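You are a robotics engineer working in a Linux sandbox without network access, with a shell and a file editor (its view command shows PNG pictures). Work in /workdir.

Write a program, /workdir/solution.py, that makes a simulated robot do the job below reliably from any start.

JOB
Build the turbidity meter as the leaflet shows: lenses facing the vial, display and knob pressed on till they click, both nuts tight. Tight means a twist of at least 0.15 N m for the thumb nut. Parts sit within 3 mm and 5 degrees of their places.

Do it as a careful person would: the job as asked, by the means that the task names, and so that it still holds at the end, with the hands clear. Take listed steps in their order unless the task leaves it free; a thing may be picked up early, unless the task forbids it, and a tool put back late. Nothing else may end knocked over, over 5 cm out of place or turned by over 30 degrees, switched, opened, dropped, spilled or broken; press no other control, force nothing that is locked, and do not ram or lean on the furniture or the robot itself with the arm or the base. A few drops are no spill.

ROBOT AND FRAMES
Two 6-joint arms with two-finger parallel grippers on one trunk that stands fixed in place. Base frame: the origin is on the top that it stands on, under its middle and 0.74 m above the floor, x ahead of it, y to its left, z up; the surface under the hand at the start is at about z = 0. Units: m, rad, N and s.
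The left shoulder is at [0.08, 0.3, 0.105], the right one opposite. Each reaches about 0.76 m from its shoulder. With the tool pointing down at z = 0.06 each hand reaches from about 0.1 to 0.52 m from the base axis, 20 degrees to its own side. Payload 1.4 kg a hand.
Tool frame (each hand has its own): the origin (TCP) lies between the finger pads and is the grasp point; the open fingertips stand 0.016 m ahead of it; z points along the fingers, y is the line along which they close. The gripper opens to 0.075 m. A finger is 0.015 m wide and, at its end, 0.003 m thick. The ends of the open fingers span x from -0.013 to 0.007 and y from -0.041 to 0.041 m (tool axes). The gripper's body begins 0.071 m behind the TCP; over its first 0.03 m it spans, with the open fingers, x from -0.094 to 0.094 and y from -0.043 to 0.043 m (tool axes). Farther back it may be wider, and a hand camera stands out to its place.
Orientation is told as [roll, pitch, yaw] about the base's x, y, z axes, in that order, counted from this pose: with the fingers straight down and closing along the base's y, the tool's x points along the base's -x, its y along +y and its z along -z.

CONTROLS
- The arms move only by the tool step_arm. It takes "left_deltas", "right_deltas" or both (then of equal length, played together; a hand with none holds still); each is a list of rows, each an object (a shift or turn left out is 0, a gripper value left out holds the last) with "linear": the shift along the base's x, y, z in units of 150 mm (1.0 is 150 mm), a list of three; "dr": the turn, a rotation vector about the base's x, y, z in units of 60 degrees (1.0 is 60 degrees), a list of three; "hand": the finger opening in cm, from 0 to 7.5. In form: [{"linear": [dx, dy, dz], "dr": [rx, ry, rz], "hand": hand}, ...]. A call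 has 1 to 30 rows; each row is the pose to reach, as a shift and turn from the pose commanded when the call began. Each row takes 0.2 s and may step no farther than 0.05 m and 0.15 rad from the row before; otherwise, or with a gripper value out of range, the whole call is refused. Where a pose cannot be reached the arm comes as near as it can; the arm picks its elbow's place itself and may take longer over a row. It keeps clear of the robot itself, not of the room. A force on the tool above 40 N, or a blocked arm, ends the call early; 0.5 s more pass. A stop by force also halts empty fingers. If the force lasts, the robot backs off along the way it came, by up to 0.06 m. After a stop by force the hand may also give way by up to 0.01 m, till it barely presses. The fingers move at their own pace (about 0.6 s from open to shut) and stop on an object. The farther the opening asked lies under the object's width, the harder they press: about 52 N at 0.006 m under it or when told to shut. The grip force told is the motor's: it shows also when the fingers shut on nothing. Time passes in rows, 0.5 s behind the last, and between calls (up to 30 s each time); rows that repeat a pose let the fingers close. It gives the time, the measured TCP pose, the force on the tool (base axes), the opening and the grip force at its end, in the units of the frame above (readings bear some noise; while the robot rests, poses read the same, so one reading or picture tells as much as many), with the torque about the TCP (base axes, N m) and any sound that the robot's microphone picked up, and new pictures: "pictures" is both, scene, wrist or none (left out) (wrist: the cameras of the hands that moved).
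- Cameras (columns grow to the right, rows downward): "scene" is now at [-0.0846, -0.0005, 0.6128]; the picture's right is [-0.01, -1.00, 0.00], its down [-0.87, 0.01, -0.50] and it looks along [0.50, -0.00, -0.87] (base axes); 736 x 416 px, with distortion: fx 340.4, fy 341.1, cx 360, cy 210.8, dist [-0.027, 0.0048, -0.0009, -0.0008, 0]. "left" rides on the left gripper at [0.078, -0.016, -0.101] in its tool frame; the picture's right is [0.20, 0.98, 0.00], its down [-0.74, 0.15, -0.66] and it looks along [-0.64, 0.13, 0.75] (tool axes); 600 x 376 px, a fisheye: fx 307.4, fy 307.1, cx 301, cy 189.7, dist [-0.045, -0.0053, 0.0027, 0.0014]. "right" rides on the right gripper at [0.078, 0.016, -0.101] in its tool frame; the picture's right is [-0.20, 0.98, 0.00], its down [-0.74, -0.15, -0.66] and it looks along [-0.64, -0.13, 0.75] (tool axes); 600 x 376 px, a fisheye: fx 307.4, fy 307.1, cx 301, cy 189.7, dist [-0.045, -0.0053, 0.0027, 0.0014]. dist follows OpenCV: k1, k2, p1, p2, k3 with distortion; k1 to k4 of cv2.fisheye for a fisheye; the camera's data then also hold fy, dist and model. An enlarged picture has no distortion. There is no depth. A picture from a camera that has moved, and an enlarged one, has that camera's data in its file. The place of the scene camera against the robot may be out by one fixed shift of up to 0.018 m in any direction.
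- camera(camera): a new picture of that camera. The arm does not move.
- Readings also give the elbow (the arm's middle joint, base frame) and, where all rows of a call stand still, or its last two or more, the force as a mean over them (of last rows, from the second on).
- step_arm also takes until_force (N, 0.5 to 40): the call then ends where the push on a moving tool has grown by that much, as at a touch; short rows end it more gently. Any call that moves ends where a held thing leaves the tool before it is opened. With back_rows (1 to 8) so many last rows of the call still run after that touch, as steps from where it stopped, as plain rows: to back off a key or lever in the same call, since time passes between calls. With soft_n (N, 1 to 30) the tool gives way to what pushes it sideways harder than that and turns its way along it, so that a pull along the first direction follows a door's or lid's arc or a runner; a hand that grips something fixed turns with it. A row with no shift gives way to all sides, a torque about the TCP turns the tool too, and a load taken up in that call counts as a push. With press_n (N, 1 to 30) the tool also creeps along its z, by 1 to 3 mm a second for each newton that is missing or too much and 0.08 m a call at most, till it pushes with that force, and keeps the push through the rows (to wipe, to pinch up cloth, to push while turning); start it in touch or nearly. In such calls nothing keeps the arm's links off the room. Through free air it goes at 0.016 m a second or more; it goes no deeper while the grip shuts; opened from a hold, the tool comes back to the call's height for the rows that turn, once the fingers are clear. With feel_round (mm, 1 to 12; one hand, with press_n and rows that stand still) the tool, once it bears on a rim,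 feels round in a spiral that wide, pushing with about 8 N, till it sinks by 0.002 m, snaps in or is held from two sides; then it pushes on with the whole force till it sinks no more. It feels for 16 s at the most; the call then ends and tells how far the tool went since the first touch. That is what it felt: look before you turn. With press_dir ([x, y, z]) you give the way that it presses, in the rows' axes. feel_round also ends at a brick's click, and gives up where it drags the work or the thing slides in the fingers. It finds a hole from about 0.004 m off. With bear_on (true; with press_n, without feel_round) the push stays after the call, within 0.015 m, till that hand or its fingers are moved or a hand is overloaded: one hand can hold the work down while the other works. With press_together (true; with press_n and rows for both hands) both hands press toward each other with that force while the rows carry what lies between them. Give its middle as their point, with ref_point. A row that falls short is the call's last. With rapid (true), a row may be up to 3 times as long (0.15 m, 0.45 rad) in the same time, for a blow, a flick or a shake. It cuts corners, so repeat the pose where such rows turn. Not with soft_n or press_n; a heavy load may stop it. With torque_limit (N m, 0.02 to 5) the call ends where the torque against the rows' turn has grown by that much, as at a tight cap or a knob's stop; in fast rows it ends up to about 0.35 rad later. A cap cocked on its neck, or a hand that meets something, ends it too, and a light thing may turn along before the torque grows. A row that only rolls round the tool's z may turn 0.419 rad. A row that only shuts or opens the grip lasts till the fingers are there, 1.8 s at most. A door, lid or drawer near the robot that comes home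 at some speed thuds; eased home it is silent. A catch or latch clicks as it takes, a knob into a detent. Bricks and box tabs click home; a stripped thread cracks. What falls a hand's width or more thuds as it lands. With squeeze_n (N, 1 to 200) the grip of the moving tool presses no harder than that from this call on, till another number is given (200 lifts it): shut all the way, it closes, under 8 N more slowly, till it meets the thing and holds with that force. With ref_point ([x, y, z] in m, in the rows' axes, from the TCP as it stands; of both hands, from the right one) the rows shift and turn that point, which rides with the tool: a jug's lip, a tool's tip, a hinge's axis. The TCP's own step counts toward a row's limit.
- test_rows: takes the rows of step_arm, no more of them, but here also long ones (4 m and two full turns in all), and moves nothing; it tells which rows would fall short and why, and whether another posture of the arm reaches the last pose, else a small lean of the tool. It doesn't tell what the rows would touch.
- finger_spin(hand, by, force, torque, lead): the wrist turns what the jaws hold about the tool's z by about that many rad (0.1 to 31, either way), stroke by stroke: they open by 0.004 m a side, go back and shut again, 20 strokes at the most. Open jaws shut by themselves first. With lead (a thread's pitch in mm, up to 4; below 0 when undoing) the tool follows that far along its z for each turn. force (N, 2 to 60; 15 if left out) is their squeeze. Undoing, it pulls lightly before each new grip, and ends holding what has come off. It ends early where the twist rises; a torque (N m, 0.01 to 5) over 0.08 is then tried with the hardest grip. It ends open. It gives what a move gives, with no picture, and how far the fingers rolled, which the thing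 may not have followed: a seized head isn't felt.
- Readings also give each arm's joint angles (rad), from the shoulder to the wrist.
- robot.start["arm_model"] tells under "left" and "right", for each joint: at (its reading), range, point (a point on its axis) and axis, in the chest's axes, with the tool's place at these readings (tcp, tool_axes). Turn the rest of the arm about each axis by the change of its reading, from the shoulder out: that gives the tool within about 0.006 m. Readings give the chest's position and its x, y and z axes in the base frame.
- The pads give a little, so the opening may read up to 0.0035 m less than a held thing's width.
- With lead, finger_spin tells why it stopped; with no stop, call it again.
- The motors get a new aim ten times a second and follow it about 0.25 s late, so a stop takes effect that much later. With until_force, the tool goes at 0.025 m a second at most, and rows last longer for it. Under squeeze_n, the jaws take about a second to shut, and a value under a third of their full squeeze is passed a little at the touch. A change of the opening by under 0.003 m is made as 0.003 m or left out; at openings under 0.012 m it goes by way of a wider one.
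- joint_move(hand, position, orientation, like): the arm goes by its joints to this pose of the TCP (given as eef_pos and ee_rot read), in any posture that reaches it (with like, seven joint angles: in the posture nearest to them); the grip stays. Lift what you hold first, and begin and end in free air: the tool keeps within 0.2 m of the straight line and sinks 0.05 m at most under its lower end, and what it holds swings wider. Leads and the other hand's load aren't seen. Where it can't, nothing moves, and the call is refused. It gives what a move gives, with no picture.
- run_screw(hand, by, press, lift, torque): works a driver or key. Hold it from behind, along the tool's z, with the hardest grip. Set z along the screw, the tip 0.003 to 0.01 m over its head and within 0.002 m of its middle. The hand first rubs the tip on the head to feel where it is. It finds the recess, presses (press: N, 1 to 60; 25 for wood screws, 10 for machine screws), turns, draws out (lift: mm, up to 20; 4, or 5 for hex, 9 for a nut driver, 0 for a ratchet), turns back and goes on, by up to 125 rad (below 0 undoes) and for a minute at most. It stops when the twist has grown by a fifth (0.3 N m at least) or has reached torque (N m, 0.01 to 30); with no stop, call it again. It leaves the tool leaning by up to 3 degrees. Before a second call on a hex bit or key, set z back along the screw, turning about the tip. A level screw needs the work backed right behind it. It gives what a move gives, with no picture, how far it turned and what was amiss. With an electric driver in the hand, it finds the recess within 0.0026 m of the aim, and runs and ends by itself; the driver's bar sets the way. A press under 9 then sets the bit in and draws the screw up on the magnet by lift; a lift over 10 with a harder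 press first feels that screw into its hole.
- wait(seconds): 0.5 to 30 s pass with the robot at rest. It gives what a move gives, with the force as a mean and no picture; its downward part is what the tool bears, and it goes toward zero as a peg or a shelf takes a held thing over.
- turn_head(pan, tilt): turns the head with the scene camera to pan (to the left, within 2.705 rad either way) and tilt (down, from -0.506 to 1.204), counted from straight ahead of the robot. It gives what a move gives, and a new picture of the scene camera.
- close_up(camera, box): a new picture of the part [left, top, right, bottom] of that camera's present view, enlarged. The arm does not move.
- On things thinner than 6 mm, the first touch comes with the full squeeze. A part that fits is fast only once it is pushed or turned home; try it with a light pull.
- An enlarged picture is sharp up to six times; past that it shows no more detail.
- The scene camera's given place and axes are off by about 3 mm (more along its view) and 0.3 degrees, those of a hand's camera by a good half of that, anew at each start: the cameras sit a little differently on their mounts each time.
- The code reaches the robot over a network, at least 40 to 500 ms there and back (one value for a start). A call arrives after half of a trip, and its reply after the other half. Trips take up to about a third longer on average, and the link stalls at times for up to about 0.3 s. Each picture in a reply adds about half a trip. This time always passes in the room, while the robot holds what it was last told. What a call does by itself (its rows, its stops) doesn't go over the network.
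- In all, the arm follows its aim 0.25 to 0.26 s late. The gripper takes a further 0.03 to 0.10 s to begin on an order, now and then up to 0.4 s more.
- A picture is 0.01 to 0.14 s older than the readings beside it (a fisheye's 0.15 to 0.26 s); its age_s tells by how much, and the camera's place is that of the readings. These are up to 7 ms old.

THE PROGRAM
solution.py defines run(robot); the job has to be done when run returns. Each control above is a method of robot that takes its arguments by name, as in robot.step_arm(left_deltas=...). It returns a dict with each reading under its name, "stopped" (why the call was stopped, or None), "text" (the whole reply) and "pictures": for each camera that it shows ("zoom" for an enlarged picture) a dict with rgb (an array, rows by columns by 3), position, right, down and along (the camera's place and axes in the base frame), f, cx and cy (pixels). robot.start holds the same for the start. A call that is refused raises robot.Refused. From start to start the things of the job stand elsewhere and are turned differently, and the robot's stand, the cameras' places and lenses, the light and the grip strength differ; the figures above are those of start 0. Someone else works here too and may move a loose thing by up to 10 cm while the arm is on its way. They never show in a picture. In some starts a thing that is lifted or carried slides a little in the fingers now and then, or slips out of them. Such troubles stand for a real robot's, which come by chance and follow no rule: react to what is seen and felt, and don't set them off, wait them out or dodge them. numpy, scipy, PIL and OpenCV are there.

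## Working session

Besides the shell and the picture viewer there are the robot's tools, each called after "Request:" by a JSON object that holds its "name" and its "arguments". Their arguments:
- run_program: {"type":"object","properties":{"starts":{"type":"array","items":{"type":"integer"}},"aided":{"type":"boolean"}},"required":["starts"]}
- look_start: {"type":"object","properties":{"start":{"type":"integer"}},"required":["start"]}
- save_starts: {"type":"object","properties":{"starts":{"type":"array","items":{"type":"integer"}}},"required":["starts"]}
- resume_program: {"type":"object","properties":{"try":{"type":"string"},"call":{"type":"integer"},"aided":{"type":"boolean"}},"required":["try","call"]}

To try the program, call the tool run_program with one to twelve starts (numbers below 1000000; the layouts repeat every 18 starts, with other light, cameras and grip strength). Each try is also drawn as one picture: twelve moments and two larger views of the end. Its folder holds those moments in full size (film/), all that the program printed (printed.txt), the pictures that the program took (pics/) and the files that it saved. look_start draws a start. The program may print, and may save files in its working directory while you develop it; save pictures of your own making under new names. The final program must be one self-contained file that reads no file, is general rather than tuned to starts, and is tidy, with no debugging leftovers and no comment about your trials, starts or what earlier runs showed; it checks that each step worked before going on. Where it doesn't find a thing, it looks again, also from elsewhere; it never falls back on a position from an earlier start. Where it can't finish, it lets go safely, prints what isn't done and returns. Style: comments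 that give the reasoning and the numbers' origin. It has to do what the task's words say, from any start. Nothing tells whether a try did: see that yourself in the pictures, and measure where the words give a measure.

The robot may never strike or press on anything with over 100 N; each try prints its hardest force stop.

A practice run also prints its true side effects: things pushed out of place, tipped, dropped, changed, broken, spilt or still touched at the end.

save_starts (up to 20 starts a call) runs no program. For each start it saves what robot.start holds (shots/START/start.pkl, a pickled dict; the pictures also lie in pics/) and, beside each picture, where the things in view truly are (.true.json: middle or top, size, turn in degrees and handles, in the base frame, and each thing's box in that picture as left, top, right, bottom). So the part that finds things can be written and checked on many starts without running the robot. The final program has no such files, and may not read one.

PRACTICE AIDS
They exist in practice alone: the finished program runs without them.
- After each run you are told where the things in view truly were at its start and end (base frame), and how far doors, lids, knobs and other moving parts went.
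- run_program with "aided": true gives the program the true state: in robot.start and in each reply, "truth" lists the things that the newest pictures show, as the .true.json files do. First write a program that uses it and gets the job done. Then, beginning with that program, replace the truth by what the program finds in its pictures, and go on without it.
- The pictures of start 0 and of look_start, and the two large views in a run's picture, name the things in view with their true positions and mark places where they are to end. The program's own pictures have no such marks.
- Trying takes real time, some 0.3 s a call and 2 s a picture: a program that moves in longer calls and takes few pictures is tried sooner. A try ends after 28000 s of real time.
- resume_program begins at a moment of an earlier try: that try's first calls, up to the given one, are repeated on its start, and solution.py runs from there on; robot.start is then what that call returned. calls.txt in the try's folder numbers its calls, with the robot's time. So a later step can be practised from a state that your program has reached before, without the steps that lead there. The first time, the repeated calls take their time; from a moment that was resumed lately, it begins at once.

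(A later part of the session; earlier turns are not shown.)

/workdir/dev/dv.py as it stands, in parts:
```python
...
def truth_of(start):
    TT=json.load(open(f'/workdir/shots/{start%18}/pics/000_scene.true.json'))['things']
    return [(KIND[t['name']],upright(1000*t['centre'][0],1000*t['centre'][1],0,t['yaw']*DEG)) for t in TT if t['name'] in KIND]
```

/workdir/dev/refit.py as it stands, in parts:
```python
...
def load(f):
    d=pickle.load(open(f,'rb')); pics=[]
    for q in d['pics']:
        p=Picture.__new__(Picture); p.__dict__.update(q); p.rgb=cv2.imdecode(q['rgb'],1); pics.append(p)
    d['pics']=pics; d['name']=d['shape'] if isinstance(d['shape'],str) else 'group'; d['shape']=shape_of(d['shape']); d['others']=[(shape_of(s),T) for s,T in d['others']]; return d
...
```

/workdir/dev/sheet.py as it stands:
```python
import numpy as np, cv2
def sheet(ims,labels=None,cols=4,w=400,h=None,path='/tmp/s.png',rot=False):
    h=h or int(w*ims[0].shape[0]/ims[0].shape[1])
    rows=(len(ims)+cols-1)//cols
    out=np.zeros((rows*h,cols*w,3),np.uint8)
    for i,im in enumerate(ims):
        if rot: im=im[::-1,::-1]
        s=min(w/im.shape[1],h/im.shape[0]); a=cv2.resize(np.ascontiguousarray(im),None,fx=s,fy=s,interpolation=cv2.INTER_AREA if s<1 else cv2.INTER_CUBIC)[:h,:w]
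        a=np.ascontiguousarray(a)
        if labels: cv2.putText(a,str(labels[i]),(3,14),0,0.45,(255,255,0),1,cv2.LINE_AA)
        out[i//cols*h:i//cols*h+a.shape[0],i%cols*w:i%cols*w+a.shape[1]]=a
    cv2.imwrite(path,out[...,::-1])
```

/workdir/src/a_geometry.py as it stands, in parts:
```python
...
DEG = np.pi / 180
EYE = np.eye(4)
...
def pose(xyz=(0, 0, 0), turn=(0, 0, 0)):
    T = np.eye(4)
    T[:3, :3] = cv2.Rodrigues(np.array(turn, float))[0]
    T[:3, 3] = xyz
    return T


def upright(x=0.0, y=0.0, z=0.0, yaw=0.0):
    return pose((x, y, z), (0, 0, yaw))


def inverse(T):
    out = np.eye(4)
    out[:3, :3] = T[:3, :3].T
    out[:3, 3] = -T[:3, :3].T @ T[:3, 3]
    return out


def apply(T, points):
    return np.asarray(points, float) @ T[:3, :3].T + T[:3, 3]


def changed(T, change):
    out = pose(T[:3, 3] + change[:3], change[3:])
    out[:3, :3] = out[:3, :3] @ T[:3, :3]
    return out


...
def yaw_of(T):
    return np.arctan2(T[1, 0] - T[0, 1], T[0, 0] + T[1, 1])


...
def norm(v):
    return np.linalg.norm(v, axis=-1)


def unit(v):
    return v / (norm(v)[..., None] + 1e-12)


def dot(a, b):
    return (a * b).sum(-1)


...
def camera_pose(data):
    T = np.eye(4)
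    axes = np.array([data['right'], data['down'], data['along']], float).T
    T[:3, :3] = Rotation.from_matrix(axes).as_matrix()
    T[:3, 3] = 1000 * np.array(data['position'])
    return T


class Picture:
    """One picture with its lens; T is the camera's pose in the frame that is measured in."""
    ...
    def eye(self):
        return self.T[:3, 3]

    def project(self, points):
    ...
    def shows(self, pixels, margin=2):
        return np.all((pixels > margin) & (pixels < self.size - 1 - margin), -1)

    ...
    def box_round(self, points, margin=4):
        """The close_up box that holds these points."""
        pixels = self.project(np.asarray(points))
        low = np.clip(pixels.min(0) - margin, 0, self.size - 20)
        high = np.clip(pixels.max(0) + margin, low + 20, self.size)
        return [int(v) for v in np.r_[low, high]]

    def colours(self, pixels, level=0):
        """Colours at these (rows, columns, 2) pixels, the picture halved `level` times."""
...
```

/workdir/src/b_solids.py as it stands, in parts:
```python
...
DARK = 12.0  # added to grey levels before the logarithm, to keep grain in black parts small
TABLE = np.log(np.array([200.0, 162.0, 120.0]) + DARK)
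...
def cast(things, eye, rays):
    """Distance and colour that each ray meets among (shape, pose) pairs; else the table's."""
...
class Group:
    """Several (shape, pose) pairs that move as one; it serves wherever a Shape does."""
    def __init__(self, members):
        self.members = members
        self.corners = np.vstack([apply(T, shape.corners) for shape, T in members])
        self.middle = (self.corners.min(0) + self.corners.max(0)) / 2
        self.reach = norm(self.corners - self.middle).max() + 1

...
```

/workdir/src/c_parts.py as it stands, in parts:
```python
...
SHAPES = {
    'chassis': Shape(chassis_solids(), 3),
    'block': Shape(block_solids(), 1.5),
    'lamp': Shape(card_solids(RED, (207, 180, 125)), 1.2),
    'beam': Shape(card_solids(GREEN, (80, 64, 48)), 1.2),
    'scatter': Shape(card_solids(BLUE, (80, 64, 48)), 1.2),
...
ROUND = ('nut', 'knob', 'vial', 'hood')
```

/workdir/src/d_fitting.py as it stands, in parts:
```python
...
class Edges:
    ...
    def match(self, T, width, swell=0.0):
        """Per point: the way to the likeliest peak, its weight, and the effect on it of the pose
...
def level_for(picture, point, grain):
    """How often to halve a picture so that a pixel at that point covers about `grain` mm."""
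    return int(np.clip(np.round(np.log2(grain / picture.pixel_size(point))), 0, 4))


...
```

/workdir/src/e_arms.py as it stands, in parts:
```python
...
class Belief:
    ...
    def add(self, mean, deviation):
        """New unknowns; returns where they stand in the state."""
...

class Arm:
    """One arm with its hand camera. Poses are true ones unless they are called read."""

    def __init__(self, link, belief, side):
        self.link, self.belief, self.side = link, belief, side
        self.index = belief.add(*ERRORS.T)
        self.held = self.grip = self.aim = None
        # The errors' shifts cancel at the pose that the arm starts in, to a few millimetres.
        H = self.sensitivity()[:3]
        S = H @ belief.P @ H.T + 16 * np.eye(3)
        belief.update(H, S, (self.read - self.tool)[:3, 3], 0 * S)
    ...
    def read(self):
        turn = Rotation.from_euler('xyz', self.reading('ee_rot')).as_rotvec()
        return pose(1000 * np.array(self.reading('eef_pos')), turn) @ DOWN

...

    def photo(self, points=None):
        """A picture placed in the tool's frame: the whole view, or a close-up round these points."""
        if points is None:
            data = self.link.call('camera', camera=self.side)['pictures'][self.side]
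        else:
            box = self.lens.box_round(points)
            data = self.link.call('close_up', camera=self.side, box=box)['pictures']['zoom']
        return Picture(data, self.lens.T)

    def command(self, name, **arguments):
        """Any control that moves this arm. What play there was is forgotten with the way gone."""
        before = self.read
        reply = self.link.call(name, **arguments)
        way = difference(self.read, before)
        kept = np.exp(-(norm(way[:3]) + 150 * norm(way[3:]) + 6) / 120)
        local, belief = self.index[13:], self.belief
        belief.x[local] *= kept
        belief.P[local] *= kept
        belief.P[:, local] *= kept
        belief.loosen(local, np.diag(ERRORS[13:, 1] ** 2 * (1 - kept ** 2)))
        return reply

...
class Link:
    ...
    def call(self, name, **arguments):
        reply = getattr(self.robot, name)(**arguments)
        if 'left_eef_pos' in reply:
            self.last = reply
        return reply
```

View /tmp/s.png

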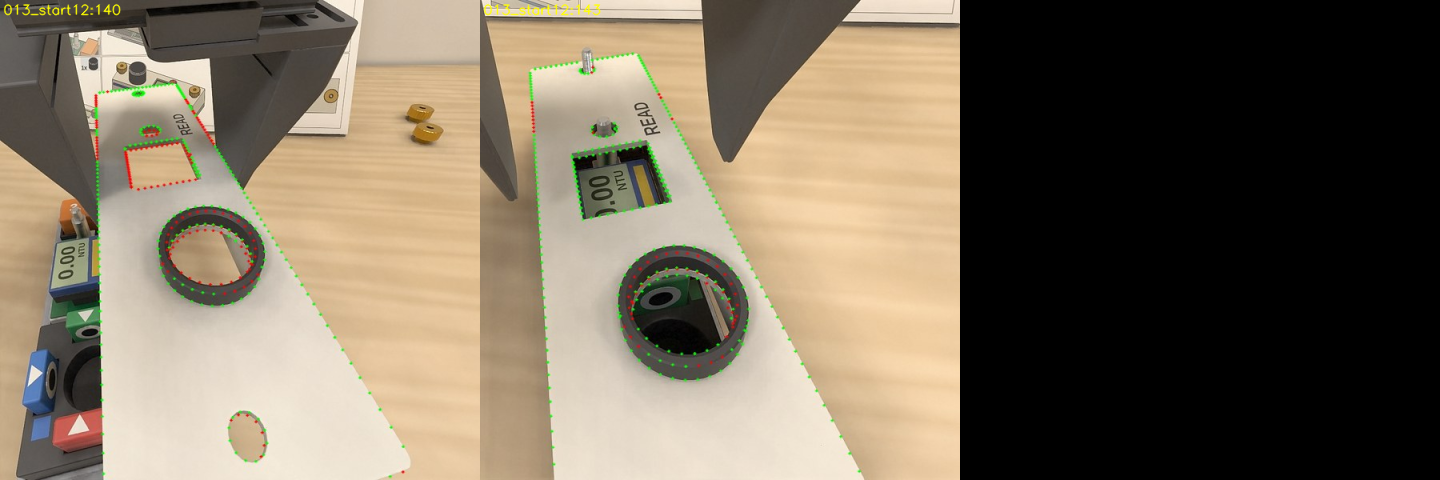

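```bash
cd /workdir; python3 - <<'E'
def sub(f,a,b):
    s=open(f).read(); assert s.count(a)==1,(f,a,s.count(a)); open(f,'w').write(s.replace(a,b))
f='src/e_arms.py'
sub(f,'''class Arm:
    """One arm with its hand camera. Poses are true ones unless they are called read."""
''','''class Eye:
    """A camera that rides on a frame, its `tool`, whose true pose the filter holds."""

    held = None

    def photo(self, points=None):
        """A picture placed in the tool's frame: the whole view, or a close-up round these points."""
        if points is None:
            data = self.link.call('camera', camera=self.side)['pictures'][self.side]
        else:
            box = self.lens.box_round(points)
            data = self.link.call('close_up', camera=self.side, box=box)['pictures']['zoom']
        return Picture(data, self.lens.T)


class Head(Eye):
    """The scene camera, which stays turned to the table. It may be out by 18 mm and 0.3 degrees."""

    side, fingers = 'scene', Group([])

    def __init__(self, link, belief):
        self.link, self.belief = link, belief
        data = link.call('turn_head', pan=0, tilt=1.05)['pictures']['scene']
        self.mount = pose(camera_pose(data)[:3, 3])
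        self.lens = Picture(data, inverse(self.mount) @ camera_pose(data))
        self.index = belief.add(np.zeros(6), np.repeat([9, 0.35 * DEG], 3))

    @property
    def tool(self):
        return changed(self.mount, self.belief.x[self.index])

    def sensitivity(self):
        return np.eye(len(self.belief.x))[self.index]


class Arm(Eye):
    """One arm with its hand camera. Poses are true ones unless they are called read."""
''')
sub(f,'''    def photo(self, points=None):
        """A picture placed in the tool's frame: the whole view, or a close-up round these points."""
        if points is None:
            data = self.link.call('camera', camera=self.side)['pictures'][self.side]
        else:
            box = self.lens.box_round(points)
            data = self.link.call('close_up', camera=self.side, box=box)['pictures']['zoom']
        return Picture(data, self.lens.T)

    def command''','''    def command''')
sub('src/b_solids.py','''        self.corners = np.vstack([apply(T, shape.corners) for shape, T in members])
''','''        self.corners = np.vstack([apply(T, shape.corners) for shape, T in members] or [np.zeros(3)])
''')
E
cat > src/f2_colours.py <<'E'


# ----------------------------------------------------------------------------
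# Searching the table by colour. This gives the rough places from which edges
# are fitted.
# ----------------------------------------------------------------------------

# Brightness and two hues, from logarithms of red, green and blue. Shade changes brightness, so
# that counts half.
TONES = np.array([unit(np.ones(3)) / 2, unit(np.array([1.0, 0, -1])), unit(np.array([-1.0, 2, -1]))])


def lattice(centre, half, step):
    """A square of points on a level plane."""
    ticks = np.arange(-int(half / step), int(half / step) + 1) * step
    return centre + np.stack(np.broadcast_arrays(ticks[:, None], ticks, 0.0), -1)


class Chart:
    """A camera's whole view, and the colour that the bare table has at each place in it."""

    def __init__(self, eye, centre):
        self.eye, self.picture = eye, eye.photo()
        pixels = self.pixels(self.picture, lattice(centre, 200, 10))
        table = np.median(np.log(self.picture.colours(pixels)[self.picture.shows(pixels)] + DARK), 0)
        logs = np.log(self.picture.rgb[::4, ::4].astype(np.float32) + DARK)
        # The light varies over the table; a blur over the pixels that look like wood follows it.
        for width in (0.15, 0.1, 0.07):
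            weight = np.exp(-0.5 * (norm((logs - table) @ TONES.T)[..., None] / width) ** 2)
            total, share = (cv2.GaussianBlur(image, (0, 0), 7) for image in (weight * logs, weight))
            table = (total + 1e-3 * table) / (share[..., None] + 1e-3)
        self.table = table.astype(np.float32)

    def pixels(self, picture, points):
        return picture.project(apply(inverse(self.eye.tool), points))

    def tones(self, picture, points, step):
        """How the picture differs from bare table at a lattice of points; zero outside it."""
        pixels = self.pixels(picture, points)
        level = level_for(picture, apply(inverse(self.eye.tool), points.mean((0, 1))), 0.7 * step)
        table = cv2.remap(self.table, (self.pixels(self.picture, points) / 4).astype(np.float32), None,
                          cv2.INTER_LINEAR, borderMode=cv2.BORDER_REPLICATE)
        tones = (np.log(picture.colours(pixels, level) + DARK) - table) @ TONES.T
        return (tones * picture.shows(pixels, 0)[..., None]).astype(np.float32)

    def matches(self, picture, shape, poses, reach, step):
        """Slide a shape up to `reach` mm from these poses, which share their middle, and compare
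        its looks with the picture. Returns (likeness, pose) at each peak; 1 is a perfect match."""
        middle, origin = apply(poses[0], shape.middle), apply(self.eye.tool, picture.eye)
        slant = norm((middle - origin)[:2]) / abs((middle - origin)[2])
        half = (int((shape.reach + min(slant, 2) * middle[2] * 0.6) / step) + 3) * step
        points = lattice(middle, half + step / 2, step)
        rays = unit(points.reshape(-1, 3) - origin)
        seen = self.tones(picture, lattice(middle, half + reach + step / 2, step), step)
        scores = []
        for T in poses:
            depth, colour = cast([(shape, T)], origin, rays)
            looks = cv2.GaussianBlur(((colour - TABLE) @ TONES.T).reshape(points.shape).astype(np.float32),
                                     (0, 0), 0.6)
            # A rim of table counts in, so that a patch of a larger thing matches badly.
            window = cv2.dilate((depth < np.inf).reshape(points.shape[:2]).astype(np.float32), np.ones((5, 5)))
            scores.append(2 * cv2.matchTemplate(seen, looks, cv2.TM_CCORR) / (
                cv2.matchTemplate(dot(seen, seen), window, cv2.TM_CCORR) + (looks ** 2).sum() + 1e-6))
        best, which = np.max(scores, 0), np.argmax(scores, 0)
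        shifts = lattice(0, reach + step / 2, step)[:len(best), :len(best)]
        peaks = np.argwhere(best >= cv2.dilate(best, np.ones((5, 5))))
        return [(best[i, j], pose(shifts[i, j]) @ poses[which[i, j]]) for i, j in peaks]
E
python3 - <<'E'
s=open('/workdir/src/f2_colours.py').read()
s=s.replace("shifts = lattice(0, reach + step / 2, step)[:len(best), :len(best)]","shifts = lattice(0, len(best) / 2 * step, step)")
open('/workdir/src/f2_colours.py','w').write(s)
E
cat > dev/widetest.py <<'E'
from dv import *
class E0:
    def __init__(s,d): s.tool=EYE; s.d=d
    def photo(s): return Picture(s.d,camera_pose(s.d))
def proposals(chart,kind):
    shape=SHAPES[kind]; step=float(np.clip(shape.reach/9,2,6)); out=[]
    n=1 if kind in ROUND else int(np.pi*shape.reach/(1.8*step))+1
    for x in (110,290,470):
        for y in np.arange(-450,451,180):
            out+=chart.matches(chart.picture,shape,[pose((x,y,0))@upright(yaw=a)@pose(-shape.middle*[1,1,0]) for a in np.arange(n)*np.pi/n],95,step)
    out.sort(key=lambda m:-m[0]); keep=[]
    for m in out[:60]:
        if all(norm(m[1][:2,3]-k[1][:2,3])>0.5*shape.reach+8 for k in keep): keep.append(m)
    return keep
for s in map(int,sys.argv[1:]):
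    st=pickle.load(open(f'/workdir/shots/{s}/start.pkl','rb')); t=time.process_time()
    chart=Chart(E0(st['pictures']['scene']),np.array([280.,0,0])); line=f'{s:2d} '
    truth=truth_of(s)
    for kind in SHAPES:
        P=proposals(chart,kind); ts=[T for k,T in truth if k==kind]
        ok=[any(norm(m[1][:2,3]-T[:2,3])<32 for T in ts) for m in P]
        r=[i for i,o in enumerate(ok) if o][:len(ts)]; wrong=[m[0] for m,o in zip(P,ok) if not o]
        line+=f"{kind[:3]} {'/'.join(f'{P[i][0]*100:.0f}'+('' if i<len(ts) else f'#{i}') for i in r) or '--'}|{wrong[0]*100:.0f} "
    print(line,f'{time.process_time()-t:.0f}s',flush=True)
E
cd dev; (python3 widetest.py 0 1 2 3 4 5 6 7 8 > /tmp/a.txt &) ; python3 widetest.py 9 10 11 12 13 14 15 16 17 > /tmp/b.txt; sleep 5; cat /tmp/a.txt /tmp/b.txt
```

```text
 0 cha 82|54 blo 96|87 lam 82|74 bea 83|71 sca 86|68 boa 90|78 bat 88|82 dis 81|66 cov 79|51 nut 94/93|76 kno 91|79 via 68#4|71 hoo 96|86  10s
 1 cha 76|60 blo 91|85 lam 83|73 bea 85|73 sca 87|65 boa 90|80 bat 80|66 dis 88|70 cov --|62 nut 95/94|71 kno 90|85 via 82|73 hoo 90|86  9s
 2 cha 91|63 blo 95|85 lam 83|74 bea 85|71 sca 85|66 boa --|81 bat 81|69 dis 81|68 cov --|65 nut 94/93|79 kno 87|79 via 83|74 hoo 96|86  9s
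 3 cha 90|57 blo 97|86 lam 85|74 bea 87|71 sca 88|64 boa 96|76 bat 87|70 dis 86|67 cov 77|44 nut 94/93|82 kno 90|85 via 83|72 hoo 93|85  9s
 4 cha --|66 blo 94|85 lam 81|72 bea 85|74 sca 84|67 boa 43#32|83 bat 88|64 dis 84|68 cov --|70 nut 94/92|75 kno 91|84 via 66#5|71 hoo 96|84  10s
 5 cha 76|57 blo 95|86 lam 78|73 bea 87|83 sca 83|66 boa 93|84 bat 85|82 dis 85|67 cov --|60 nut 94/92|77 kno 90|78 via 82|73 hoo 98|86  10s
 6 cha 81|58 blo 95|85 lam 80|75 bea 86|77 sca 86|70 boa 95|84 bat 87|62 dis 88|68 cov 82|53 nut 83/64#3|78 kno 92|85 via 49#13|71 hoo 98|85  10s
 7 cha 77|66 blo 86#1|87 lam 77|71 bea 84|76 sca 85|68 boa 94|79 bat 83|81 dis 84|66 cov 32#20|48 nut 91/65#8|76 kno 93|85 via 36#25|71 hoo 95|83  10s
 8 cha 91|58 blo 96|86 lam 79|78 bea 86|81 sca 83|67 boa 95|81 bat 83|66 dis 72|67 cov --|62 nut 95/94|81 kno 92|81 via 87|72 hoo 96|85  9s
 9 cha 80|70 blo 97|86 lam 81|75 bea 85|75 sca 82|68 boa 89|81 bat 90|71 dis 76|69 cov --|66 nut 93/92|82 kno 89|86 via 79|73 hoo 97|85  10s
10 cha 88|64 blo 91|85 lam 80|74 bea 86|77 sca 80|64 boa 92|83 bat 87|82 dis 85|66 cov --|65 nut 93/52#9|77 kno 90|84 via 83|74 hoo 97|87  10s
11 cha 81|63 blo 95|84 lam 82|72 bea 85|74 sca 88|65 boa 90|81 bat 89|66 dis 82|66 cov --|66 nut 96/89|77 kno 93|78 via 84|68 hoo 92|84  9s
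12 cha 91|62 blo 94|85 lam 72#3|73 bea 81|77 sca 84|67 boa 94|83 bat 83|68 dis 82|68 cov --|64 nut 92/91|75 kno 83#1|84 via 80|72 hoo 98|85  10s
13 cha 80|67 blo 91|85 lam --|74 bea 87|74 sca 87|65 boa 93|81 bat 85|67 dis 81|74 cov 74|47 nut 95/94|75 kno 94|84 via 71#2|74 hoo 96|87  10s
14 cha 79|60 blo 96|85 lam 82|73 bea 82|76 sca 86|67 boa 93|82 bat --|76 dis 83|72 cov 77|54 nut 94|73 kno --|85 via 82|69 hoo 97|86  10s
15 cha 86|55 blo 96|86 lam 79|74 bea 83|71 sca 87|64 boa 88|83 bat --|72 dis 77|70 cov --|64 nut 93/89|70 kno 89|79 via 62#2|69 hoo 97|88  10s
16 cha 91|57 blo 95|85 lam 75#1|75 bea 87|75 sca 85|67 boa 41#26|83 bat 78|64 dis 82|69 cov 79|49 nut 94/87|78 kno 89|86 via 72#2|73 hoo 96|83  10s
17 cha 84|56 blo 93|86 lam 78|74 bea 84|69 sca 77|66 boa 89|82 bat 78|70 dis 82|67 cov 74|49 nut 91/80|69 kno 89|77 via 66#2|70 hoo 97|86  9s
```

```bash
cd /workdir/dev; cat > /tmp/c.py <<'E'
import sys; sys.argv=sys.argv[:1]; sys.path.insert(0,'/workdir/dev')
exec(open('/workdir/dev/widetest.py').read())
ims=[];lab=[]
for s in (1,2,4,9):
    st=pickle.load(open(f'/workdir/shots/{s}/start.pkl','rb')); chart=Chart(E0(st['pictures']['scene']),np.array([280.,0,0]))
    T=[T for k,T in truth_of(s) if k=='cover'][0]; P=proposals(chart,'cover')
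    print(s,T[:2,3],round(yaw_of(T)/DEG),[(round(float(m[0]),2),m[1][:2,3].round().tolist(),round(yaw_of(m[1])/DEG)) for m in P[:3]])
    pts=lattice(T[:3,3]+[0,0,23],160,1.5); t=chart.tones(chart.picture,pts,1.5)
    im=np.clip(np.exp(t@np.linalg.inv(TONES.T)+TABLE)-DARK,0,255).astype(np.uint8)[::-1,::-1]
    d,c=cast([(SHAPES['cover'],T)],chart.picture.eye,unit(pts.reshape(-1,3)-chart.picture.eye))
    ims+=[im,np.clip(np.exp(c)-DARK,0,255).astype(np.uint8).reshape(im.shape)[::-1,::-1]]; lab+=[str(s),'model']
sheet(ims,lab,cols=4,w=300,h=300)
E
python3 /tmp/c.py
```

```text
1 [448.  53.] -100 [(0.62, [470.0, 90.0], 79), (0.45, [518.0, -60.0], 152), (0.45, [218.0, 240.0], 28)]
2 [440.  -2.] -97 [(0.65, [446.0, 30.0], 79), (0.54, [548.0, -138.0], 84), (0.51, [548.0, 114.0], 39)]
4 [375. -24.] -93 [(0.7, [374.0, 12.0], 84), (0.51, [464.0, 162.0], 0), (0.51, [548.0, -48.0], 73)]
9 [357. -61.] -93 [(0.66, [368.0, -12.0], 84), (0.52, [542.0, -12.0], 79), (0.46, [230.0, 318.0], 45)]
```

View /tmp/s.png

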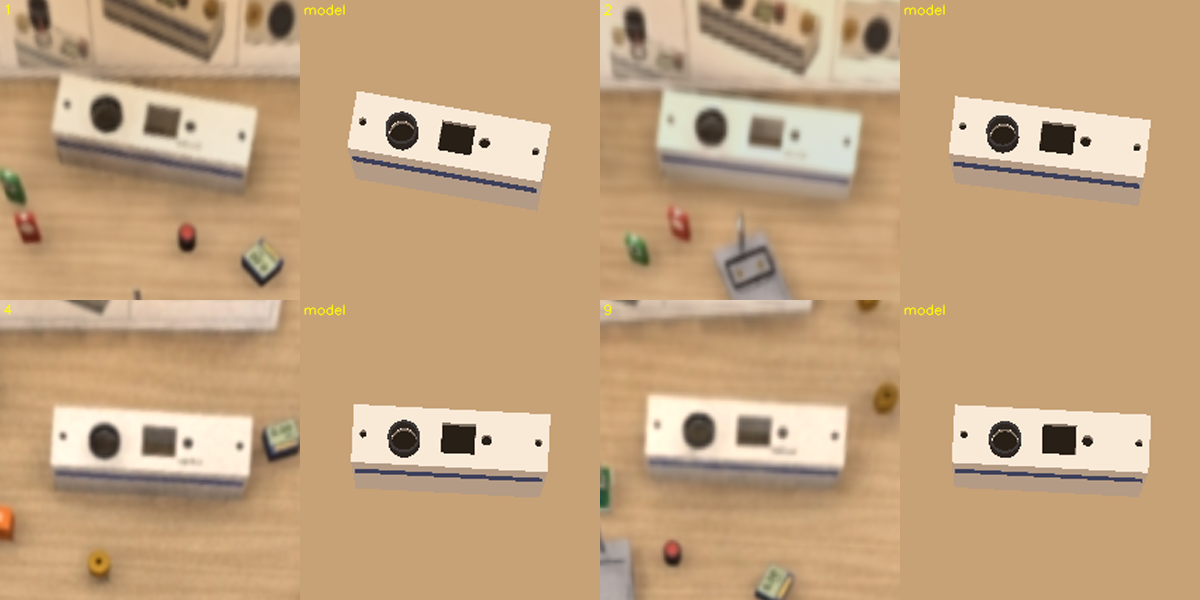

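```bash
cd /workdir; ls pics dev/*.png /tmp/*.png 2>/dev/null | head -30; grep -h "battery q" runs/013_start3/log.txt runs/013_start7/log.txt | head -20 | cut -c1-50; grep -h -i "batter" shots/0/pics/000_scene.true.json | head -3; python3 -c "
import json
for t in json.load(open('/workdir/shots/0/pics/000_scene.true.json'))['things']:
    if 'batt' in t['name'] or 'knob' in t['name']: print(t)
print([k for k in json.load(open('/workdir/shots/0/pics/000_scene.true.json'))])"; cat dev/leaf.py | head -12
```

```text
/tmp/lay0.png
/tmp/lay1.png
/tmp/lay2.png
/tmp/leaf.png
/tmp/parts.png
/tmp/s.png
/tmp/s2.png

pics:
   fit76 battery q=0.95 n=146 d [-5.19 -2.21  1.72
   fit79 battery q=0.84 n=146 d [-0.31  1.91 -0.75
   fit80 battery q=0.84 n=146 d [ 0.3  -0.18  0.08
   fit81 battery q=0.83 n=146 d [ 0.12 -0.23  0.01
   fit82 battery q=0.78 n=122 d [ 0.51 -0.06  0.26
   fit83 battery q=0.75 n=122 d [ 0.55 -0.07  0.36
   fit85 battery q=0.83 n=122 d [-0.54 -0.13 -0.19
   fit86 battery q=0.86 n=127 d [-0.67 -0.17 -0.32
   fit88 battery q=0.80 n=134 d [ 0.13  0.07 -0.12
   fit89 battery q=0.80 n=134 d [ 0.24  0.1  -0.39
   fit91 battery q=0.78 n=135 d [-0.59 -0.11  0.74
   fit92 battery q=0.80 n=132 d [-1.43 -0.24  1.93
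   fit94 battery q=0.92 n=113 d [-0.88  0.09  0.57
   fit19 battery q=0.67 n=59 d [-0.1  -1.41 -0.3  
   fit39 battery q=0.21 n=38 d [ 0.   -0.43 -0.14 
   fit58 battery q=0.00 n=0 d [0. 0. 0. 0. 0. 0.] 
   fit72 battery q=0.89 n=121 d [ 1.64 -0.11  2.41
   fit74 battery q=0.86 n=108 d [-0.95  0.75 -0.32
   fit75 battery q=0.87 n=76 d [ 0.2   0.12 -0.34 
   fit76 battery q=0.88 n=76 d [ 0.72 -0.06 -1.06 
{"time_s": 0.0, "things": [{"name": "meter chassis", "centre": [0.188, 0.105, 0.032], "size": [0.204, 0.06, 0.064], "yaw": -23.0, "tilt": 0, "foot_top_z": [0.0, 0.064], "box": [260, 191, 337, 299]}, {"name": "optics block", "centre": [0.297, 0.332, 0.01], "size": [0.058, 0.046, 0.019], "yaw": 41.0, "tilt": 0, "foot_top_z": [0.0, 0.019], "box": [178, 181, 214, 215]}, {"name": "lamp card", "centre": [0.328, 0.13, 0.017], "size": [0.02, 0.008, 0.033], "yaw": -111.0, "tilt": 0, "foot_top_z": [0.0, 0.033], "box": [288, 175, 300, 189]}, {"name": "beam sensor card", "centre": [0.388, 0.253, 0.017], "size": [0.02, 0.008, 0.033], "yaw": -73.0, "tilt": 0, "foot_top_z": [0.0, 0.033], "box": [234, 153, 247, 167]}, {"name": "scatter sensor card", "centre": [0.229, 0.201, 0.017], "size": [0.02, 0.008, 0.033], "yaw": -61.0, "tilt": 0, "foot_top_z": [0.0, 0.033], "box": [245, 217, 261, 231]}, {"name": "main board", "centre": [0.312, -0.271, 0.025], "size": [0.06, 0.044, 0.049], "yaw": -172.0, "tilt": 0, "foot_top_z": [0.0, 0.049], "box": [468, 175, 498, 204]}, {"name": "battery pack", "centre": [0.255, -0.147, 0.011], "size": [0.024, 0.042, 0.022], "yaw": 31.0, "tilt": 0, "foot_top_z": [0.0, 0.022], "box": [416, 201, 441, 223]}, {"name": "meter cover", "centre": [0.449, 0.11, 0.023], "size": [0.204, 0.06, 0.046], "yaw": 83.0, "tilt": 0, "foot_top_z": [0.0, 0.046], "box": [258, 118, 353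, 157]}, {"name": "measuring vial", "centre": [0.183, 0.32, 0.031], "size": [0.025, 0.025, 0.062], "yaw": -134.0, "tilt": 0, "foot_top_z": [0.0, 0.062], "box": [169, 229, 198, 256]}, {"name": "light hood", "centre": [0.458, 0.287, 0.017], "size": [0.04, 0.04, 0.034], "yaw": 70.0, "tilt": 0, "foot_top_z": [0.0, 0.034], "box": [219, 125, 241, 148]}, {"name": "display module", "centre": [0.368, -0.024, 0.007], "size": [0.034, 0.03, 0.014], "yaw": 88.0, "tilt": 0, "foot_top_z": [0.0, 0.014], "box": [358, 161, 374, 177]}, {"name": "thumb nut", "centre": [0.314, -0.015, 0.009], "size": [0.024, 0.024, 0.018], "yaw": 43.0, "tilt": 0, "foot_top_z": [0.0, 0.018], "box": [357, 182, 369, 194]}, {"name": "thumb nut", "centre": [0.395, -0.331, 0.009], "size": [0.024, 0.024, 0.018], "yaw": -11.0, "tilt": 0, "foot_top_z": [0.0, 0.018], "box": [497, 151, 510, 162]}, {"name": "reading knob", "centre": [0.356, -0.199, 0.009], "size": [0.019, 0.019, 0.017], "yaw": -177.0, "tilt": 0, "foot_top_z": [0.0, 0.017], "box": [441, 167, 452, 178]}, {"name": "knurled rotor nut", "centre": [0.37, -0.455, 0.007], "size": [0.024, 0.024, 0.014], "yaw": 90.0, "tilt": 0, "foot_top_z": [0.0, 0.014], "box": [554, 160, 560, 171]}, {"name": "rotor plate", "centre": [0.28, -0.47, 0.004], "size": [0.048, 0.048, 0.008], "yaw": -95.0, "tilt": 0, "foot_top_z": [0.0, 0.008]}]}
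{'name': 'battery pack', 'centre': [0.255, -0.147, 0.011], 'size': [0.024, 0.042, 0.022], 'yaw': 31.0, 'tilt': 0, 'foot_top_z': [0.0, 0.022], 'box': [416, 201, 441, 223]}
{'name': 'reading knob', 'centre': [0.356, -0.199, 0.009], 'size': [0.019, 0.019, 0.017], 'yaw': -177.0, 'tilt': 0, 'foot_top_z': [0.0, 0.017], 'box': [441, 167, 452, 178]}
['time_s', 'things']
from dv import *
from scipy.optimize import least_squares
st=pickle.load(open('/workdir/shots/12/start.pkl','rb')); d=st['pictures']['scene']; pic=Picture(d,camera_pose(d))
print({k:v for k,v in d.items() if k!='rgb'})
im=cv2.resize(pic.rgb[0:200,150:400],None,fx=4,fy=4,interpolation=cv2.INTER_CUBIC)
cv2.imwrite('/tmp/s.png',im[...,::-1])
c=np.array([[171,39],[362,18],[373,146],[214,170]])
def corners(p):
    x,y,yaw,lean,L=p
    return apply(upright(x,y,0,yaw),[(L*np.sin(lean),210,L*np.cos(lean)),(L*np.sin(lean),-210,L*np.cos(lean)),(0,-210,0),(0,210,0)])
r=least_squares(lambda p:(pic.project(corners(p))-c).ravel(),[470,30,0,0.4,297]); print(r.x,r.x[3]/DEG,r.fun, corners(r.x))
```

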